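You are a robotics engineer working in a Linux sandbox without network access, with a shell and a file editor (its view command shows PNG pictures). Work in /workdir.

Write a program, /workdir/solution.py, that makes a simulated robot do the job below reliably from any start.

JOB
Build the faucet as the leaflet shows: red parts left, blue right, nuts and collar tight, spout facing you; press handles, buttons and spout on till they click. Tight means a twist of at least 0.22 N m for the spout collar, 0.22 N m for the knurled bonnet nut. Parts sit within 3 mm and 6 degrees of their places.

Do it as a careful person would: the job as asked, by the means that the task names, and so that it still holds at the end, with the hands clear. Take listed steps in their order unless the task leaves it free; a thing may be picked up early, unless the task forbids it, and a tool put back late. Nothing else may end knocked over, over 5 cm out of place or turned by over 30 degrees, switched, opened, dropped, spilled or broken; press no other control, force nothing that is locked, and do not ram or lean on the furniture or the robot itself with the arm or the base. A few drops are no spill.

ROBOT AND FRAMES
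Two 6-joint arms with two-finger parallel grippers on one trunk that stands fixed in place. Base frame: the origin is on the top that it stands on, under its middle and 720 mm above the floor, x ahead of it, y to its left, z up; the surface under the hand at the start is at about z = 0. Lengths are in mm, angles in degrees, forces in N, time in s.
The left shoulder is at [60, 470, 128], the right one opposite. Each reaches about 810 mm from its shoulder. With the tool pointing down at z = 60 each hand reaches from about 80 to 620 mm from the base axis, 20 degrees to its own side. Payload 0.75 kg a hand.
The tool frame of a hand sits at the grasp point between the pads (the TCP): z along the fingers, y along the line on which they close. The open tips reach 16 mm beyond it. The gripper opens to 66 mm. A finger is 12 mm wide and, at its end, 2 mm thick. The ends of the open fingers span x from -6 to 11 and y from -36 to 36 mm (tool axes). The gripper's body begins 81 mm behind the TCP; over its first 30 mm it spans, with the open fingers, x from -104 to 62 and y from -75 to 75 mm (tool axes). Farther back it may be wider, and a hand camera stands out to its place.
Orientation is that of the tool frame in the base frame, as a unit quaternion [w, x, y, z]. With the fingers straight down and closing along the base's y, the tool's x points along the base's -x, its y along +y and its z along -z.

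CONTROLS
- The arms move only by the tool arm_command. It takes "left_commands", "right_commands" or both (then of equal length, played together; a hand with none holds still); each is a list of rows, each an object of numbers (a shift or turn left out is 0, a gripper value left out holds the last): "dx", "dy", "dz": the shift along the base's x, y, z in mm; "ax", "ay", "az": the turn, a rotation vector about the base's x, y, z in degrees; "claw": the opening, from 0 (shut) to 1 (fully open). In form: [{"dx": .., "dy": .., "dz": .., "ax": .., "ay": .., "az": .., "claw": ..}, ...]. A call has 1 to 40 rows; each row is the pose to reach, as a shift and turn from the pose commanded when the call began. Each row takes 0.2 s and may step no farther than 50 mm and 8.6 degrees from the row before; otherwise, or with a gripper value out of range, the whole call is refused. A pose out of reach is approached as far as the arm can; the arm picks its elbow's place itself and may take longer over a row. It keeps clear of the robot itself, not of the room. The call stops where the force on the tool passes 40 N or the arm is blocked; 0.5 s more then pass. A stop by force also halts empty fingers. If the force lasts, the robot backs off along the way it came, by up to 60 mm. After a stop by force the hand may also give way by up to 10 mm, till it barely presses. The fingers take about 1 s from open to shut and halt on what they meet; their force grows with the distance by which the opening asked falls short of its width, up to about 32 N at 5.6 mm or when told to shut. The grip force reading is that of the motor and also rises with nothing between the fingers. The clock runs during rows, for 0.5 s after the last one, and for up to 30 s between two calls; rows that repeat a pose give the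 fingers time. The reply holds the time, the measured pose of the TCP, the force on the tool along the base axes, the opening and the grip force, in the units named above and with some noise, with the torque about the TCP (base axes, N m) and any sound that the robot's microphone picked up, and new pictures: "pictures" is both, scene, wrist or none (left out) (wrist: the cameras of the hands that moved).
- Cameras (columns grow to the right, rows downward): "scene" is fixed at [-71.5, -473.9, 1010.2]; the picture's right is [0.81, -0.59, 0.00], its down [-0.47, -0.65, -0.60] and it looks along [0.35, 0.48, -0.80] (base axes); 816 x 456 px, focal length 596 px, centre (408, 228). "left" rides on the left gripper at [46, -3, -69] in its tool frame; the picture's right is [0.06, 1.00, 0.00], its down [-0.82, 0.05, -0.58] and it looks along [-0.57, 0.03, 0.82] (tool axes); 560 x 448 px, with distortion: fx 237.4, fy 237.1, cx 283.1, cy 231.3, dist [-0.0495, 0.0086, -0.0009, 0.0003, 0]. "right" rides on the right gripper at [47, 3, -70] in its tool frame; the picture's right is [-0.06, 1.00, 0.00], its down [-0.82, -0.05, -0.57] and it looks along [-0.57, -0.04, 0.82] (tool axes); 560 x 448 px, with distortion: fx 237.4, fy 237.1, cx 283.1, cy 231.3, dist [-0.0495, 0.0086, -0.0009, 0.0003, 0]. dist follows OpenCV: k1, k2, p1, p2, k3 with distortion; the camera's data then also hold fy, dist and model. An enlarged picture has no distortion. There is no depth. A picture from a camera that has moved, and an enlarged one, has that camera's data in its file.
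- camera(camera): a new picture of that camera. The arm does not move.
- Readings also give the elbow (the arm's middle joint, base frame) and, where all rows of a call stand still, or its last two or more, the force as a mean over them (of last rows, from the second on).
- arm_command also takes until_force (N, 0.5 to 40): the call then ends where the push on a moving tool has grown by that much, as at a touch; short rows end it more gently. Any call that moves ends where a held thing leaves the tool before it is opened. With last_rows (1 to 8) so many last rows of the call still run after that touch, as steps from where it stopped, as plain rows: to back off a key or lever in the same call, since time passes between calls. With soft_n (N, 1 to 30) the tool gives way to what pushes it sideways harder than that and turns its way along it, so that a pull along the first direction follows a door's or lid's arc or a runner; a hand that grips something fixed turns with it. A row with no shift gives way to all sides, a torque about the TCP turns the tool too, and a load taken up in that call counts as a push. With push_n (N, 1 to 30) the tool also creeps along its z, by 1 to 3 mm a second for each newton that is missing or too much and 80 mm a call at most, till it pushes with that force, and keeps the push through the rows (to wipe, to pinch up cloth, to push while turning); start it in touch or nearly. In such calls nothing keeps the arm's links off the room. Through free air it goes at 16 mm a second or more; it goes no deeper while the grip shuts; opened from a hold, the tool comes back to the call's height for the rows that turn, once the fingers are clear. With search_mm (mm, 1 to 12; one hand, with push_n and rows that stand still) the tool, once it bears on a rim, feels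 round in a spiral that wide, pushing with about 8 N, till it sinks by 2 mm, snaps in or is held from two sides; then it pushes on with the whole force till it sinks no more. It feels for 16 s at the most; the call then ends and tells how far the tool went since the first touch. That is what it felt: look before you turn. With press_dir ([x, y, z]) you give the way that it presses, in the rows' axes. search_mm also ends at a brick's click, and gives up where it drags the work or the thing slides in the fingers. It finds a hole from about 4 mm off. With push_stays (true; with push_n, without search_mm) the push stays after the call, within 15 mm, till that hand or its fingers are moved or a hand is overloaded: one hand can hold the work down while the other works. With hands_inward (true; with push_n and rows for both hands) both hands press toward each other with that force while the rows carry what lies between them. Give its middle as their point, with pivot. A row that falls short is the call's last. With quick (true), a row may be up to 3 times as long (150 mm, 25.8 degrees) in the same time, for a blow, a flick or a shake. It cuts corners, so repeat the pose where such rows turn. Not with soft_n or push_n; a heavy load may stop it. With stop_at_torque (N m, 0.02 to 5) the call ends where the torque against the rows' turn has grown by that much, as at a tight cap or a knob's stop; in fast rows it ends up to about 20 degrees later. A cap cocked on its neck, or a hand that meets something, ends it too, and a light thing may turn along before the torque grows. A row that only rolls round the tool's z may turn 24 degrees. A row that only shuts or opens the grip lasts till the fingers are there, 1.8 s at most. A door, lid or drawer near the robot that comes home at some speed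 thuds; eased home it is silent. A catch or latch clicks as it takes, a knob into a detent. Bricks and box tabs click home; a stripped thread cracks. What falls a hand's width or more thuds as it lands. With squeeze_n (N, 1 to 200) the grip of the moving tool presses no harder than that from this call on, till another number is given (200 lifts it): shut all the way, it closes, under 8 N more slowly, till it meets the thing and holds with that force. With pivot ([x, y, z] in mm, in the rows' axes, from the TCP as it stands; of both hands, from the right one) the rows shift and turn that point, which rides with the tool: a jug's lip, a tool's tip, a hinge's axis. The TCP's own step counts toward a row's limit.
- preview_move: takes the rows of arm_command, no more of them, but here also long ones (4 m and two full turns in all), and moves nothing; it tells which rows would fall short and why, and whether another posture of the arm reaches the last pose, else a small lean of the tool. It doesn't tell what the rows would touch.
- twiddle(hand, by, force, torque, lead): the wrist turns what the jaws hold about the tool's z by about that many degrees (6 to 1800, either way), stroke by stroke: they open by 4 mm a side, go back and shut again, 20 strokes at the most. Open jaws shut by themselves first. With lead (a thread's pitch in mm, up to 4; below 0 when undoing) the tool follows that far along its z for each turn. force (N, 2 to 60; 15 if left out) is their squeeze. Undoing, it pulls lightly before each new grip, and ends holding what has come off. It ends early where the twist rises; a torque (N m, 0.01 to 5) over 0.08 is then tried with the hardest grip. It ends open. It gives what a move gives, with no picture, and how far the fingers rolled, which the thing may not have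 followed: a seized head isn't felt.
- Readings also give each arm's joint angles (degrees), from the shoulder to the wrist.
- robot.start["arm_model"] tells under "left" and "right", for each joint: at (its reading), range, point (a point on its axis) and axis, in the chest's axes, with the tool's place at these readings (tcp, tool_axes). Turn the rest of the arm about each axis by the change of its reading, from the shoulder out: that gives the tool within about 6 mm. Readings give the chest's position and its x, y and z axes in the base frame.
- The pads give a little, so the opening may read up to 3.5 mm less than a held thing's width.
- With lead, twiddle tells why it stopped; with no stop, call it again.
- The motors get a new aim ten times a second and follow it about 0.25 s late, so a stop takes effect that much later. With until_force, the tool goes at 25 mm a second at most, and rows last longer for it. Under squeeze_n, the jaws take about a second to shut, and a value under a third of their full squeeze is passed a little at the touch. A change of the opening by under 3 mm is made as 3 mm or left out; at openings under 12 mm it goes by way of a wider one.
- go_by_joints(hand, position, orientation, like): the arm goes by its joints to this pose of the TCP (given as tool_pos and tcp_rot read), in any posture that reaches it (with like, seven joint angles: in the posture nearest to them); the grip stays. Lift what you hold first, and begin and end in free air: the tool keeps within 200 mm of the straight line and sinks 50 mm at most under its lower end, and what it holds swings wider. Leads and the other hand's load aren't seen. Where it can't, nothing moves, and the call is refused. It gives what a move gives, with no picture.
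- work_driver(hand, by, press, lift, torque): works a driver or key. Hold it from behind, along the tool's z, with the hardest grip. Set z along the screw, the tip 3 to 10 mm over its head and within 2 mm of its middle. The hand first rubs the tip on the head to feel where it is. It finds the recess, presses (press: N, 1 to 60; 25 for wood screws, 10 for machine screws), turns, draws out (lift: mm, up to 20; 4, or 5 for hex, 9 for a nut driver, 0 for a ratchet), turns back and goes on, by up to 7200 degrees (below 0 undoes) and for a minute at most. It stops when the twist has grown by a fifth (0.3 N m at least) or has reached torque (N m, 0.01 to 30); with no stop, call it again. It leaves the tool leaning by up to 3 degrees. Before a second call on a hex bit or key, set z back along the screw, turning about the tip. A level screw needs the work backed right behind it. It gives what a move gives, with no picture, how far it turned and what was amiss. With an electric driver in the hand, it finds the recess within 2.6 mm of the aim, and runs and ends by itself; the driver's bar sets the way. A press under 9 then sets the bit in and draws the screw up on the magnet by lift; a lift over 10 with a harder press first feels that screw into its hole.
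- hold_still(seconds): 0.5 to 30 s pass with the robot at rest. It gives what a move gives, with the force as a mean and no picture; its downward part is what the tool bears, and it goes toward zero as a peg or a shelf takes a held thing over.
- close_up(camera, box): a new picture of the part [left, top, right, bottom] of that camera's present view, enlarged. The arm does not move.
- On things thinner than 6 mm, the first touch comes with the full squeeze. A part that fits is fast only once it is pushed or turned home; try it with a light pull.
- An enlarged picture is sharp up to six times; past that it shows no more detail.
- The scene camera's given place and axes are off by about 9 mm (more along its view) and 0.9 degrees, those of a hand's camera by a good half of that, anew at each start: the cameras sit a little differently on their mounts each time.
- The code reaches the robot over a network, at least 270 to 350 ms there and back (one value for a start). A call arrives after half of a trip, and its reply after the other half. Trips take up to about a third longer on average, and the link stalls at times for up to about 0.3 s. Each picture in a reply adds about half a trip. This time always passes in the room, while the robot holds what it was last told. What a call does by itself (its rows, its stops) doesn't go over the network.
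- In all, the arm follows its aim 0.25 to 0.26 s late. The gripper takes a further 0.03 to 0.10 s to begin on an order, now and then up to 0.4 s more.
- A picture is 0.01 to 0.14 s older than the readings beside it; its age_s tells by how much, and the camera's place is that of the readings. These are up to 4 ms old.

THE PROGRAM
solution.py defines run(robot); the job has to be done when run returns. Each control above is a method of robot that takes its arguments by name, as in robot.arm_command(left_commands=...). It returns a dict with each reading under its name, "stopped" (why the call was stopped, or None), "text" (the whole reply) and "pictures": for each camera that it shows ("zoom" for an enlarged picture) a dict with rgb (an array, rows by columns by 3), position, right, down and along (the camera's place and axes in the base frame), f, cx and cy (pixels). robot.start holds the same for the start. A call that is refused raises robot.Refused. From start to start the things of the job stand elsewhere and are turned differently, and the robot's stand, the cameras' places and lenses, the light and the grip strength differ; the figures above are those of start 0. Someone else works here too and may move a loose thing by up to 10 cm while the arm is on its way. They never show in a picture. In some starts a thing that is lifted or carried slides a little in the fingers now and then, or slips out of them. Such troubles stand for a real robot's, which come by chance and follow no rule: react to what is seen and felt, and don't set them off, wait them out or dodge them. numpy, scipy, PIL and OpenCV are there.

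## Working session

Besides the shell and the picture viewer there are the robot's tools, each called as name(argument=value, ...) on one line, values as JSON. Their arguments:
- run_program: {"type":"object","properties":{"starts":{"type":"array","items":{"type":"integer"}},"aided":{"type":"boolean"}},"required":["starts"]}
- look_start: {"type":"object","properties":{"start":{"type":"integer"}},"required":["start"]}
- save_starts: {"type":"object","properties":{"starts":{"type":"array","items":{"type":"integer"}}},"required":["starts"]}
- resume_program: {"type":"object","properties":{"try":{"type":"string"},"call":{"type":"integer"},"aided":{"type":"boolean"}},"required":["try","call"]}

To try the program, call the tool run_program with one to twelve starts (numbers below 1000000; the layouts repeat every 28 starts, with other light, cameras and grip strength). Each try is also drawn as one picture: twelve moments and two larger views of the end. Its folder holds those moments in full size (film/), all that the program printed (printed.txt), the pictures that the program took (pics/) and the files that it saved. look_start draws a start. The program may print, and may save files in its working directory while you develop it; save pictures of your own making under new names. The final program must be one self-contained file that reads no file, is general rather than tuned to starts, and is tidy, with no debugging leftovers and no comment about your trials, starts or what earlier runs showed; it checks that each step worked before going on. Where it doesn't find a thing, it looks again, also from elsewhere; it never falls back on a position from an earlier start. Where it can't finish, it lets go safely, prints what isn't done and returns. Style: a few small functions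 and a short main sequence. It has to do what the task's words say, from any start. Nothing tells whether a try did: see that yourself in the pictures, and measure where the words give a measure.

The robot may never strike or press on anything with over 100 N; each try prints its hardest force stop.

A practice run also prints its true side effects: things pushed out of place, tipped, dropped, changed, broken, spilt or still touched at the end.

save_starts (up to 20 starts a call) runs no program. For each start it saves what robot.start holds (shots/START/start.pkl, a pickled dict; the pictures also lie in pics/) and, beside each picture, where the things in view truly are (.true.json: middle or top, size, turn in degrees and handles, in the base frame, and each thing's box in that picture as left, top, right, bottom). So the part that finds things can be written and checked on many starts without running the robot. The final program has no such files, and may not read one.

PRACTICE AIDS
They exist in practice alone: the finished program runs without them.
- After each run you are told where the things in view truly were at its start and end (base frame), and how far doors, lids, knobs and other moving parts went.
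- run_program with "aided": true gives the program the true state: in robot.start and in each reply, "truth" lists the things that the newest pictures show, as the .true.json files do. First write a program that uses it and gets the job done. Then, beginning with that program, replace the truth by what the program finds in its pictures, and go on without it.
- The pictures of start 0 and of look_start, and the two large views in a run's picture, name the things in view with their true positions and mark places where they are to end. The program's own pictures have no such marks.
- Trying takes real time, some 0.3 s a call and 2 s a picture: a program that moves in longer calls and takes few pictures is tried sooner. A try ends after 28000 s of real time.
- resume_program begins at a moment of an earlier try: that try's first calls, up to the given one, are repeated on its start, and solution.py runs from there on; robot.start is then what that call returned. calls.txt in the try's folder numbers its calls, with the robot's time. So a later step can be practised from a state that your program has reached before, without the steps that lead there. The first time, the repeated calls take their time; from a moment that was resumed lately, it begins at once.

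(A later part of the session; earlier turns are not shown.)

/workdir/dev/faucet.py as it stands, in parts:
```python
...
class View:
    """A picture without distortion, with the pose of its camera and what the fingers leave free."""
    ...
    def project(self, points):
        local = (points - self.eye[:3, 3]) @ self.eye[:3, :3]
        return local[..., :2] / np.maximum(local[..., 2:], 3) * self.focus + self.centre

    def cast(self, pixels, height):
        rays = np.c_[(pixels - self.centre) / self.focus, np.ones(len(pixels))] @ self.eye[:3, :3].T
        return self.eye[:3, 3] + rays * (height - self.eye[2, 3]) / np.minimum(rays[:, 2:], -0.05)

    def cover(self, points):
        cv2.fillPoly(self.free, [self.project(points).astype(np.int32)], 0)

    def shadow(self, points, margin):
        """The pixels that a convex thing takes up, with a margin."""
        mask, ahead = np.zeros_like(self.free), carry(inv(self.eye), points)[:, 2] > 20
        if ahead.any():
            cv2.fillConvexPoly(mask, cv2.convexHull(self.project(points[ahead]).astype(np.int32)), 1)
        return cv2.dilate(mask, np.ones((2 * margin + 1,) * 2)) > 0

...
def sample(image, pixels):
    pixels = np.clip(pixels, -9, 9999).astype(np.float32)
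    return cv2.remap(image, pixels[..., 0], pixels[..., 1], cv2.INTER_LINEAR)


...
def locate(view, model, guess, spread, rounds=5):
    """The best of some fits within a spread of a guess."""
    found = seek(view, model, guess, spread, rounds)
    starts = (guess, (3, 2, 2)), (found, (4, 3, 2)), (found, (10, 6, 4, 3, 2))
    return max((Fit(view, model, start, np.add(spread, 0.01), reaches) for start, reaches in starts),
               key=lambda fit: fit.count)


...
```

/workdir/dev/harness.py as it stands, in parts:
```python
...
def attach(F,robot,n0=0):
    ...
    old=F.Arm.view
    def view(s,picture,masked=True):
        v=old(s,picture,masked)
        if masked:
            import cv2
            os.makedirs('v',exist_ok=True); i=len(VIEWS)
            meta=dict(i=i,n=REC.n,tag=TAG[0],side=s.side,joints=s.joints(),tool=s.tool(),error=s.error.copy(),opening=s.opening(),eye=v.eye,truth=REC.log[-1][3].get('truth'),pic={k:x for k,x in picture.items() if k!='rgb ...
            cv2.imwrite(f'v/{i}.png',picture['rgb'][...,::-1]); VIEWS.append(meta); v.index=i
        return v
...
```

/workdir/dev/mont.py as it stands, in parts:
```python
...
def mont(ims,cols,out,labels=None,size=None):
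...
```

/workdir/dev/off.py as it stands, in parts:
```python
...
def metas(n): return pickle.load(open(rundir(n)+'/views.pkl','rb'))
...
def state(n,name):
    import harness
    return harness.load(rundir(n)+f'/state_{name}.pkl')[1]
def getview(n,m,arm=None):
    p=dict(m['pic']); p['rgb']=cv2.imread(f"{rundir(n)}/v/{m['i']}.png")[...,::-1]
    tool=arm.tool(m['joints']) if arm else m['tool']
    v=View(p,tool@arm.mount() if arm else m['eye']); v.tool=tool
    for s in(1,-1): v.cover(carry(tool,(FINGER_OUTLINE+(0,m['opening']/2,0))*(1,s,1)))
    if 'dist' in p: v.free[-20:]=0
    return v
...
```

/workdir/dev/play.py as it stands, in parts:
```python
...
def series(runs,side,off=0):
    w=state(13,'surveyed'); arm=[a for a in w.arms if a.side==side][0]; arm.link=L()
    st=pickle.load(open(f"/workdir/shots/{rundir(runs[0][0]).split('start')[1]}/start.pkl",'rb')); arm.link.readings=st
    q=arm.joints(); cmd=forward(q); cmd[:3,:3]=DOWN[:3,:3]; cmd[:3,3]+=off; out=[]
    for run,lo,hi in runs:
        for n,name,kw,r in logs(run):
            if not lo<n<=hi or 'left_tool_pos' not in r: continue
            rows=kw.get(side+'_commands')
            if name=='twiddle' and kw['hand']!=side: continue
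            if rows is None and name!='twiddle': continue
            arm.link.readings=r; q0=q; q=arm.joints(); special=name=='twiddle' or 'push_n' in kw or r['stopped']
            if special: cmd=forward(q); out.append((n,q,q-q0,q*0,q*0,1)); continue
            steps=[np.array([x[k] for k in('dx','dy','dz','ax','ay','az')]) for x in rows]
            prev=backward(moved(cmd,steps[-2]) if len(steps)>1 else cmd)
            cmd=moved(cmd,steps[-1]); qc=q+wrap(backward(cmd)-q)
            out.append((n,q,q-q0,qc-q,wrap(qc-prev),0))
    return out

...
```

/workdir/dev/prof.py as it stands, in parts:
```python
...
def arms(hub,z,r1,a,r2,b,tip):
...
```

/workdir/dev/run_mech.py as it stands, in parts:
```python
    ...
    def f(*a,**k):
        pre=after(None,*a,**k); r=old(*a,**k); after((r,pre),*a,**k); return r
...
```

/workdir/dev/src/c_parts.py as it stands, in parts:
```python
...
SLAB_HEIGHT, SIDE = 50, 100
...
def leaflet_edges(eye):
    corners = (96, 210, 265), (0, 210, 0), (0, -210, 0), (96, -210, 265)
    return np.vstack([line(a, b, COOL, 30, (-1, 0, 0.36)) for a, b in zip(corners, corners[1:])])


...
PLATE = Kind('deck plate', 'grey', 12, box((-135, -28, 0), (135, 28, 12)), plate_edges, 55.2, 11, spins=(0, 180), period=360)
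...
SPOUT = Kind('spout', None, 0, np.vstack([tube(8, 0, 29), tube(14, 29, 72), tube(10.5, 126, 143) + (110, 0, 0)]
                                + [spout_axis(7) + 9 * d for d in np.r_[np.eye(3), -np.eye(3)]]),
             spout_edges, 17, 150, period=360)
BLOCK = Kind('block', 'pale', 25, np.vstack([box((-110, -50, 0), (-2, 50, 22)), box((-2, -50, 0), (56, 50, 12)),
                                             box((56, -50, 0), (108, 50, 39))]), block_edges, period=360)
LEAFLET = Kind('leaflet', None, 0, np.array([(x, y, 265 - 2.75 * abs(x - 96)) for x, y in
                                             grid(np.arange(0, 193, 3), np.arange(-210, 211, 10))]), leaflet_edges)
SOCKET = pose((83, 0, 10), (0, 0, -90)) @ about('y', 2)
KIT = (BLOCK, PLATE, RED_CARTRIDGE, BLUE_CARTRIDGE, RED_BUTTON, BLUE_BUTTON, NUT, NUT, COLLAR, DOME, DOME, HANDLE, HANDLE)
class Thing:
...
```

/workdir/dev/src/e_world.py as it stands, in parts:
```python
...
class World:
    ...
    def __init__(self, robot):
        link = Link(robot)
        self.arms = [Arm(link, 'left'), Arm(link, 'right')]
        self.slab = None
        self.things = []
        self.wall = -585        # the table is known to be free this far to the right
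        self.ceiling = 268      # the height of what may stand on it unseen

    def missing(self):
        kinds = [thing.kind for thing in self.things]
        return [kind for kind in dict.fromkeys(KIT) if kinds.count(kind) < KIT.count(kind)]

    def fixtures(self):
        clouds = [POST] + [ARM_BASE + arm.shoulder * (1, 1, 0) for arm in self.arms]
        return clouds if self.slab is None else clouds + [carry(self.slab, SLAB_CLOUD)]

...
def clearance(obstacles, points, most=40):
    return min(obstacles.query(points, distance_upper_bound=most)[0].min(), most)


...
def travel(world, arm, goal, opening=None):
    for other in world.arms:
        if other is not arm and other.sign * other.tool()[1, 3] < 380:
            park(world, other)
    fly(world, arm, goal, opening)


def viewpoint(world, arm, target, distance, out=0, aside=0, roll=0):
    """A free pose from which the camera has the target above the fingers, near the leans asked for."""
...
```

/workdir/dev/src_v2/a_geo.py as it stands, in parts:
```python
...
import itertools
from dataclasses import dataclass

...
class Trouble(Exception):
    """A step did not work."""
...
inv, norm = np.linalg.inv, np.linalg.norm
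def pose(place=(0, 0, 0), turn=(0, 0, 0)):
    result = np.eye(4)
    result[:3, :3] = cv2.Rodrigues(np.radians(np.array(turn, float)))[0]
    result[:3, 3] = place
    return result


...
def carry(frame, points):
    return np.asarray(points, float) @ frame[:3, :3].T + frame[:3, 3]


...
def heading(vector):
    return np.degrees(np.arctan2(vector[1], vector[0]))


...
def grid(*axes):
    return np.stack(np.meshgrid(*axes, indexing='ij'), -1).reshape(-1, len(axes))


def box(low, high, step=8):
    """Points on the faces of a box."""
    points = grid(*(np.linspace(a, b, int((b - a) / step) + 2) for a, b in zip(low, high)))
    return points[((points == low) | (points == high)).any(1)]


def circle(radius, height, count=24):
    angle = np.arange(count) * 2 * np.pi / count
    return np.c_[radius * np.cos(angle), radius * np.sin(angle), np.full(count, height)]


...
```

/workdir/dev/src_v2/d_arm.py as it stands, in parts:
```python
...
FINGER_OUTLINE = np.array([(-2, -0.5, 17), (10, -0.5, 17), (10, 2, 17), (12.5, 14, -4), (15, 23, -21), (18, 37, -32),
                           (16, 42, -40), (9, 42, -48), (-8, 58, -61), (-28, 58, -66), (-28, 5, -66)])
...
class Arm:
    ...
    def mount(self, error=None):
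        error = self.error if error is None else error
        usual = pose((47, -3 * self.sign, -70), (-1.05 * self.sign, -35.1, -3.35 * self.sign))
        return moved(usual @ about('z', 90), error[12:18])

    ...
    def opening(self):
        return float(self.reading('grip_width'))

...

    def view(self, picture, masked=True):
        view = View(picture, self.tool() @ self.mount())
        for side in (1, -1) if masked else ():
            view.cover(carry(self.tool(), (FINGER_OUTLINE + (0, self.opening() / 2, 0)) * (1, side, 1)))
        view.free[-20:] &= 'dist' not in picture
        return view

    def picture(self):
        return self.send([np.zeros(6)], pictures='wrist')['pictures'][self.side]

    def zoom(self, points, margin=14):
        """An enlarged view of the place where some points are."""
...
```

View /workdir/out/s.jpg

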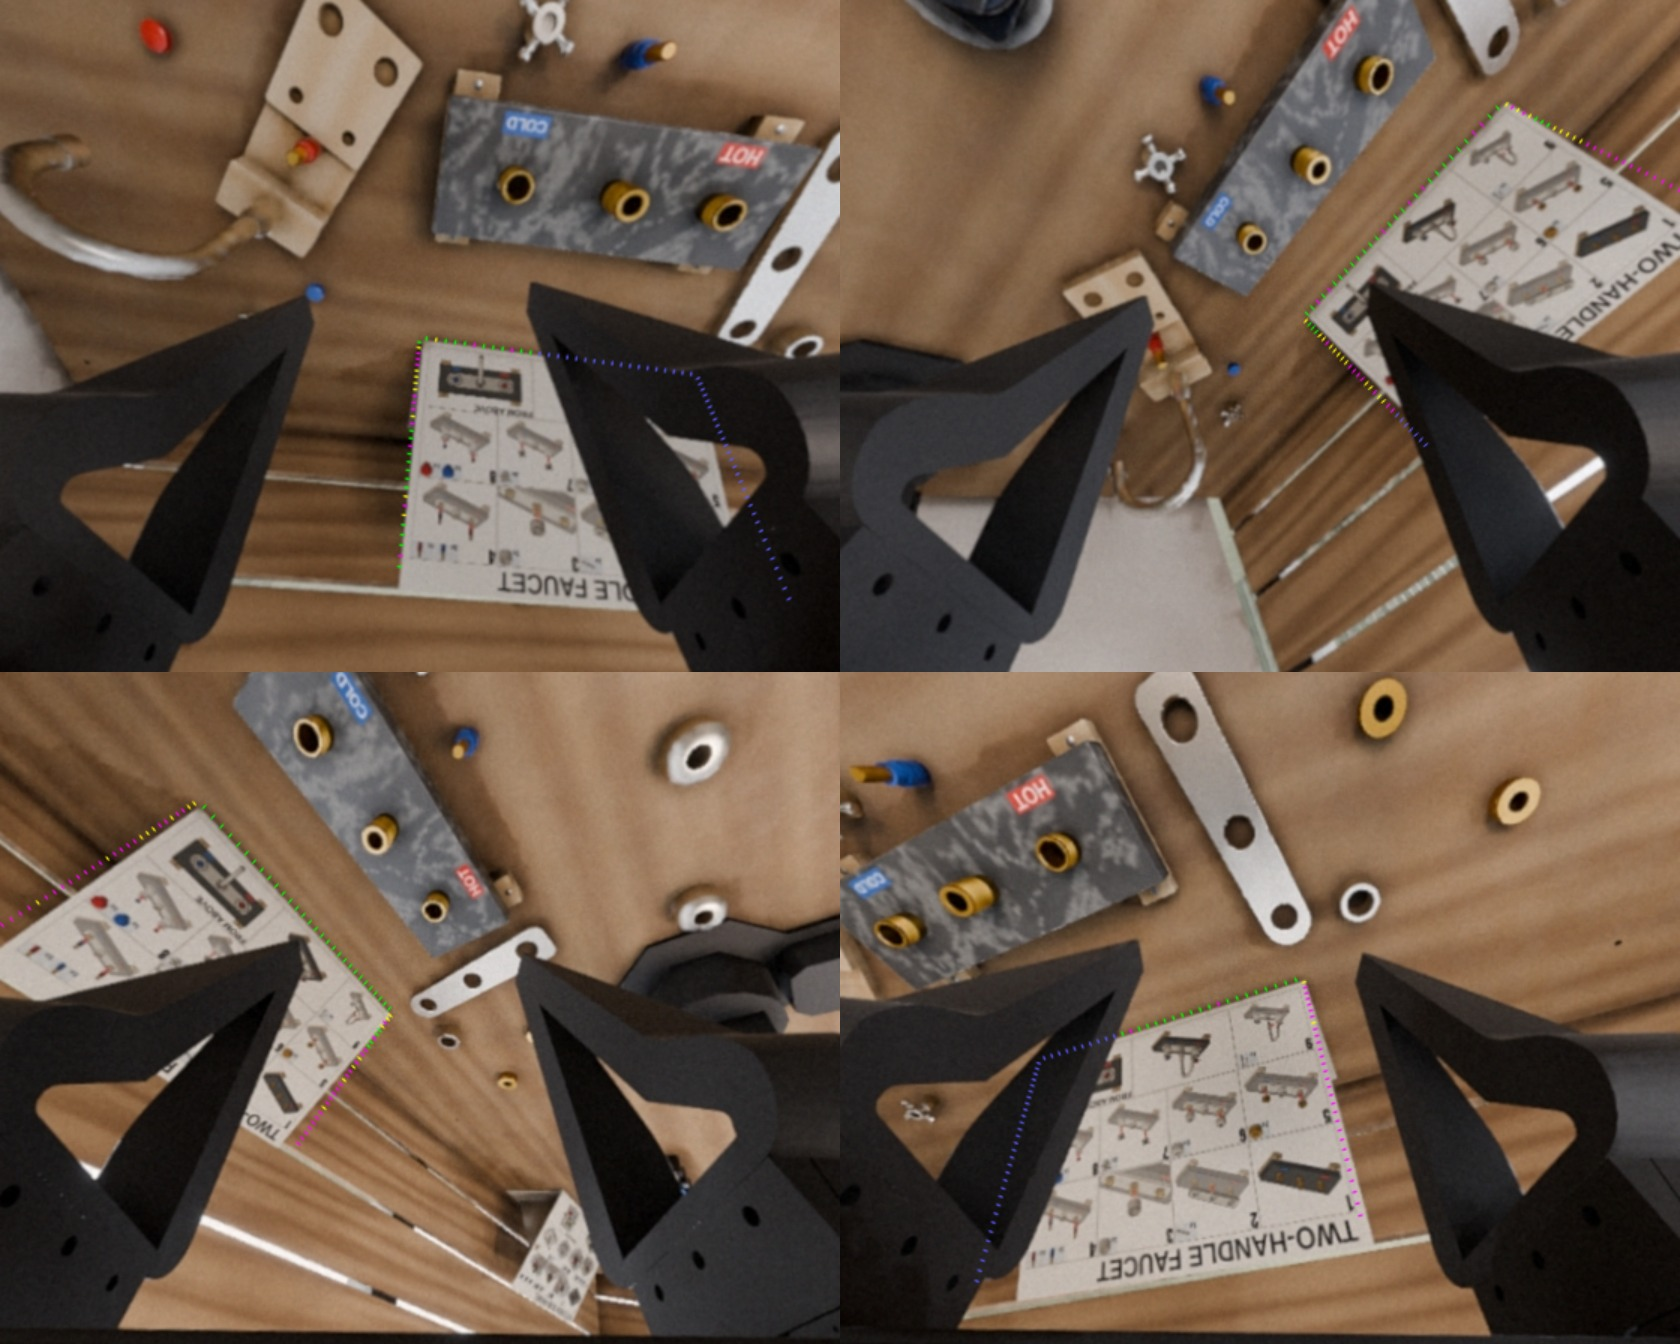

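```bash
cd /workdir; python3 - <<'E'
def sub(f,a,b):
    s=open(f).read(); assert a in s,(f,a); open(f,'w').write(s.replace(a,b))
sub('dev/src/c_parts.py',"(96, 210, 265), (0, 210, 0), (0, -210, 0), (96, -210, 265)","(134, 210, 265), (0, 210, 0), (0, -210, 0), (134, -210, 265)")
sub('dev/src/c_parts.py',"(-1, 0, 0.36)","(-1, 0, 0.5)")
sub('dev/src/c_parts.py','''np.array([(x, y, 265 - 2.75 * abs(x - 96)) for x, y in
                                             grid(np.arange(0, 193, 3), np.arange(-210, 211, 10))]), leaflet_edges)''',
'''np.array([(x + (134 - x) * z / 265, y, z) for x, y, z in
                                             grid((0, 193), range(-210, 211, 10), range(0, 271, 9))]), leaflet_edges)''')
s=open('dev/src/d_arm.py').read()
a=s.index("    def view(self, picture, masked=True):"); b=s.index("    def picture(self):")
s=s[:a]+'''    def view(self, picture, masked=True, joints=None):
        tool = self.tool(joints)
        view = View(picture, tool @ self.mount())
        for side in (1, -1) if masked else ():
            view.cover(carry(tool, (FINGER_OUTLINE + (0, self.opening() / 2, 0)) * (1, side, 1)))
        view.free[-20:] &= 'dist' not in picture
        return view

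'''+s[b:]
open('dev/src/d_arm.py','w').write(s)
sub('dev/src/e_world.py',"        self.things = []\n","        self.things, self.pictures = [], []\n")
sub('dev/harness.py',"    def view(s,picture,masked=True):\n        v=old(s,picture,masked)\n        if masked:","    def view(s,picture,masked=True,joints=None):\n        v=old(s,picture,masked,joints)\n        if masked and joints is None:")
E
cat > dev/src/g_find.py <<'E'


# ---------------------------------------------------------------- finding things

PLACES = grid(range(0, 561, 40), range(-800, 701, 40), [15])


def colours(view):
    """Which pixels are grey, brass, red, blue or pale, judged against the wood of the table."""
    red, green, blue = np.log(cv2.GaussianBlur(view.rgb, (0, 0), 0.7) + 8).transpose(2, 0, 1)
    wood = (abs(red - blue - 0.6) < 0.3) & (view.free > 0)
    warm, pink, light = (shade - np.median(shade[wood] if wood.any() else shade)
                         for shade in (red - blue, red - green, green))
    pink -= 0.42 * warm
    return {'grey': (abs(warm + 0.6) < 0.32) & (abs(pink) < 0.1), 'brass': (pink < -0.08) & (warm > -0.3),
            'red': (pink > 0.18) & (warm > -0.1), 'blue': warm < -1.0,
            'pale': (light > 0.33) & (abs(warm + 0.15) < 0.15) & (abs(pink) < 0.06)}


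def spot_slab(view):
    x, y = np.arange(150, 430, 4.0), np.arange(-560, 400, 4.0)
    pixels = view.project(grid(x, y, [SLAB_HEIGHT])).reshape(len(x), len(y), 2)
    flat = {name: sample((mask * view.free).astype(np.float32), pixels) for name, mask in colours(view).items()}
    score = cv2.blur(flat['grey'], (85, 30))
    for name, side in (('red', SIDE), ('blue', -SIDE)):
        label = cv2.dilate(cv2.blur(flat[name], (8, 3)), np.ones((5, 7)))
        score = score + np.roll(cv2.GaussianBlur(label, (0, 0), 2), (11, -side // 4), (0, 1))
    row, column = np.unravel_index(score.argmax(), score.shape)
    return pose((x[row], y[column], SLAB_HEIGHT))


def find_leaflet(world):
    """Looks for the leaflet behind the slab, in the pictures taken so far."""
    fits = [locate(arm.view(picture, joints=joints), leaflet_edges, pose((490, world.slab[1, 3], 0)), (35, 50, 0, 0, 0, 3))
            for arm, joints, picture in world.pictures]
    best = max(fits, key=lambda fit: fit.count)
    if best.count < 25:
        raise Trouble('the leaflet was not seen')
    world.things.append(Thing(LEAFLET, best.pose))


def free_width(world, view):
    """How far to the right the table is seen to go on."""
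    y = np.arange(world.wall, -1100, -10)
    pixels = view.project(grid(range(150, 700, 10), y, [0])).reshape(-1, len(y), 2)
    seen = sample(view.free, pixels)
    wood = seen * sample(1 - colours(view)['grey'].astype(np.uint8), pixels)
    return y[max(np.argmin(np.r_[wood.sum(0) > np.maximum(0.6 * seen.sum(0), 12), False]) - 1, 0)]


def in_sight(world, view):
    """Which of the places on the table a view shows well."""
    clear = cv2.erode(view.free, np.ones((25, 25)), borderValue=0)
    for cloud in world.fixtures() + [thing.cloud() for thing in world.things if thing.kind in (LEAFLET, BLOCK)]:
        clear[view.shadow(cloud, 0)] = 0
    sight = view.eye[:3, 3] - PLACES
    return (sample(clear, view.project(PLACES)[None])[0] > 0) & (sight[:, 2] > 0.7 * norm(sight, axis=1))


def patches(world, view, colour):
    """The pixels of each patch of a colour that belongs to nothing known."""
    mask = colours(view)[colour] & (cv2.erode(view.free, np.ones((5, 5))) > 0)
    for cloud in world.fixtures() + [thing.cloud() for thing in world.things
                                     if thing.kind not in (PLATE, BLOCK) or colour in ('grey', 'pale')]:
        mask &= ~view.shadow(cloud, 4)
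    count, labels = cv2.connectedComponents(cv2.dilate(mask.astype(np.uint8), np.ones((5, 5))))
    pieces = [np.argwhere(mask & (labels == label))[:, ::-1] for label in range(1, count)]
    return sorted((piece for piece in pieces if len(piece) > 12), key=len, reverse=True)


def ground(world, place, without=None):
    """The height of what a thing at a place would stand on."""
    clouds = [thing.cloud() for thing in world.things if thing.kind in (PLATE, BLOCK) and thing is not without]
    points = np.vstack(clouds + [carry(world.slab, box((-60, -170, -1), (60, 170, 0)))])
    return points[norm(points[:, :2] - place[:2], axis=1) < 5.7, 2].max(initial=0)


def grounded(world, eye, frame):
    """A pose moved along the line of sight to where the thing would stand on something."""
    sight = frame[:3, 3] - eye[:3, 3]
    options = [pose(sight * (level - frame[2, 3]) / sight[2]) @ frame for level in range(64)]
    return min(options, key=lambda option: 8 * abs(ground(world, option[:3, 3]) - option[2, 3])
               + abs(option[2, 3] - frame[2, 3]))


def guesses(view, kind, pixels):
    """Poses of a thing that would suit a patch of pixels, and their spread."""
    points = view.cast(pixels, kind.mark)[:, :2]
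    centre, sides, angle = cv2.minAreaRect(points.astype(np.float32))
    length = np.ptp(kind.cloud[:, 0])
    if not (0.4 if length > 100 else 0) * length < max(sides) < 1.3 * length + 25 or not -60 < centre[0] < 640:
        return [], None
    if length < 100:
        turns = [0] if kind.round else range(0, kind.period, 30)
        return [pose((*centre, 0), (0, 0, turn)) for turn in turns], (6, 6, 3, 0, 0, 0 if kind.round else 10)
    turns = angle + np.arange(90 * (sides[1] > sides[0]), 360, 180 if max(sides) > 1.5 * min(sides) else 90)
    return [pose((*centre, 0), (0, 0, turn)) for turn in turns], (8 + abs(length - max(sides)) / 2, 8, 0, 0, 0, 4)


def identify(world, arm, view, colour, pixels):
    """The thing that makes a patch, from an enlarged picture of it."""
    tries = [(kind, guess, spread) for kind in dict.fromkeys(KIT) if kind.colour == colour
             for poses, spread in [guesses(view, kind, pixels)] for guess in poses]
    if any(kind in world.missing() for kind, _, _ in tries):
        close = arm.zoom(np.vstack([carry(guess, kind.cloud) for kind, guess, _ in tries]))
        fit, kind = max(((locate(close, kind.edges, guess, spread), kind) for kind, guess, spread in tries),
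                        key=lambda result: result[0].share)
        if fit.share > 0.5 and kind in world.missing():
            return Thing(kind, fit.pose if kind in (PLATE, BLOCK) else grounded(world, close.eye, fit.pose))


def scan(world, arm):
    """Adds the things in a new picture to the world, and returns the places that it shows well."""
    view = arm.view(arm.picture())
    world.wall = free_width(world, view)
    for colour in ('pale', 'red', 'blue', 'grey', 'brass'):
        for pixels in patches(world, view, colour):
            thing = identify(world, arm, view, colour, pixels)
            if thing and all(norm(thing.pose[:3, 3] - other.pose[:3, 3]) > 15 for other in world.things if other.kind is thing.kind):
                world.things += [thing] + [Thing(SPOUT, thing.pose @ SOCKET)] * (thing.kind is BLOCK)
    return in_sight(world, view)


def search(world, near):
    """Looks over the table for the things that are missing, beginning near a place; then again from elsewhere."""
    for distance, roll in ((380, 0), (300, 45), (260, -45)):
        obstacles = world.obstacles()
        unseen = np.array([clearance(obstacles, place[None]) > 12 for place in PLACES])
        while world.missing() and (unseen := unseen & (PLACES[:, 1] > world.wall - 40)).any():
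            world.ceiling = 235 if BLOCK in world.missing() else 110
            first = PLACES[unseen][norm(PLACES[unseen] - near, axis=1).argmin()]
            target = PLACES[unseen & (norm(PLACES - first, axis=1) < 170)].mean(0)
            arm = world.arms[int(target[1] < 0)]
            unseen &= norm(PLACES - first, axis=1) > 1
            with suppress(Trouble):
                travel(world, arm, viewpoint(world, arm, target, distance, roll=roll))
                unseen &= ~scan(world, arm)
    world.ceiling = 0
E
sed -i 's/^from dataclasses import dataclass/from contextlib import suppress\nfrom dataclasses import dataclass/' dev/src/a_geo.py
cat > /tmp/a.py <<'E'
from off import *
M=metas(13); w=state(13,'surveyed'); truth=w.things; w.things=[]
for i in list(range(0,4))+list(range(9,13)):
    m=M[i]; v=getview(13,m,w.arms[m['side']=='right'])
    t=time.time(); f=locate(v,leaflet_edges,pose((490,w.slab[1,3],0)),(35,50,0,0,0,3)); print(i,m['side'],f.pose[:3,3],heading(f.pose[:,0]),'%.2f'%f.share,f.count,time.time()-t)
    if i==11: w.things=[Thing(LEAFLET,f.pose)]
ims=[]
C=dict(pale=(255,255,0),red=(255,0,0),blue=(0,0,255),grey=(0,255,255),brass=(0,255,0))
for i in (0,4,5,6,7,8,10,11,13,14,15,16):
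    m=M[i]; v=getview(13,m,w.arms[m['side']=='right']); im=(v.rgb*.7).astype(np.uint8)
    w.wall=-585; print(i,free_width(w,v))
    for c in C:
        for p in patches(w,v,c): im[p[:,1],p[:,0]]=C[c]
    for p in v.project(PLACES[in_sight(w,v)]): cv2.circle(im,tuple(p.astype(int)),1,(255,255,255))
    ims.append(im)
mont(ims,3,'out/s.jpg',None,(560,448))
E
dev/py /tmp/a.py
```

```text
0 right [510.64 106.92   0.  ] 0.6270962564307154 0.55 23 0.23307085037231445
1 right [515.92 103.13  -0.  ] -1.3048966683239063 0.40 18 0.22857117652893066
2 right [515.69 112.78  -0.  ] -1.609574958862299 0.51 39 0.22077608108520508
3 right [516.19 107.93  -0.  ] -1.3086866841367182 0.38 16 0.23868250846862793
9 left [513.85 110.09  -0.  ] 1.1730894446411635 0.51 25 0.22936129570007324
10 left [518.14 116.14  -0.  ] -1.523907463606311 0.41 15 0.2449328899383545
11 left [517.46 113.78   0.  ] -1.6193110490755416 0.59 52 0.2357780933380127
12 left [490.    62.15   0.  ] 0.0 0.00 0 0.22828364372253418
0 -635
4 -645
5 -635
6 -585
7 -585
8 -635
10 -645
11 -585
13 -585
14 -585
15 -585
16 -645
```

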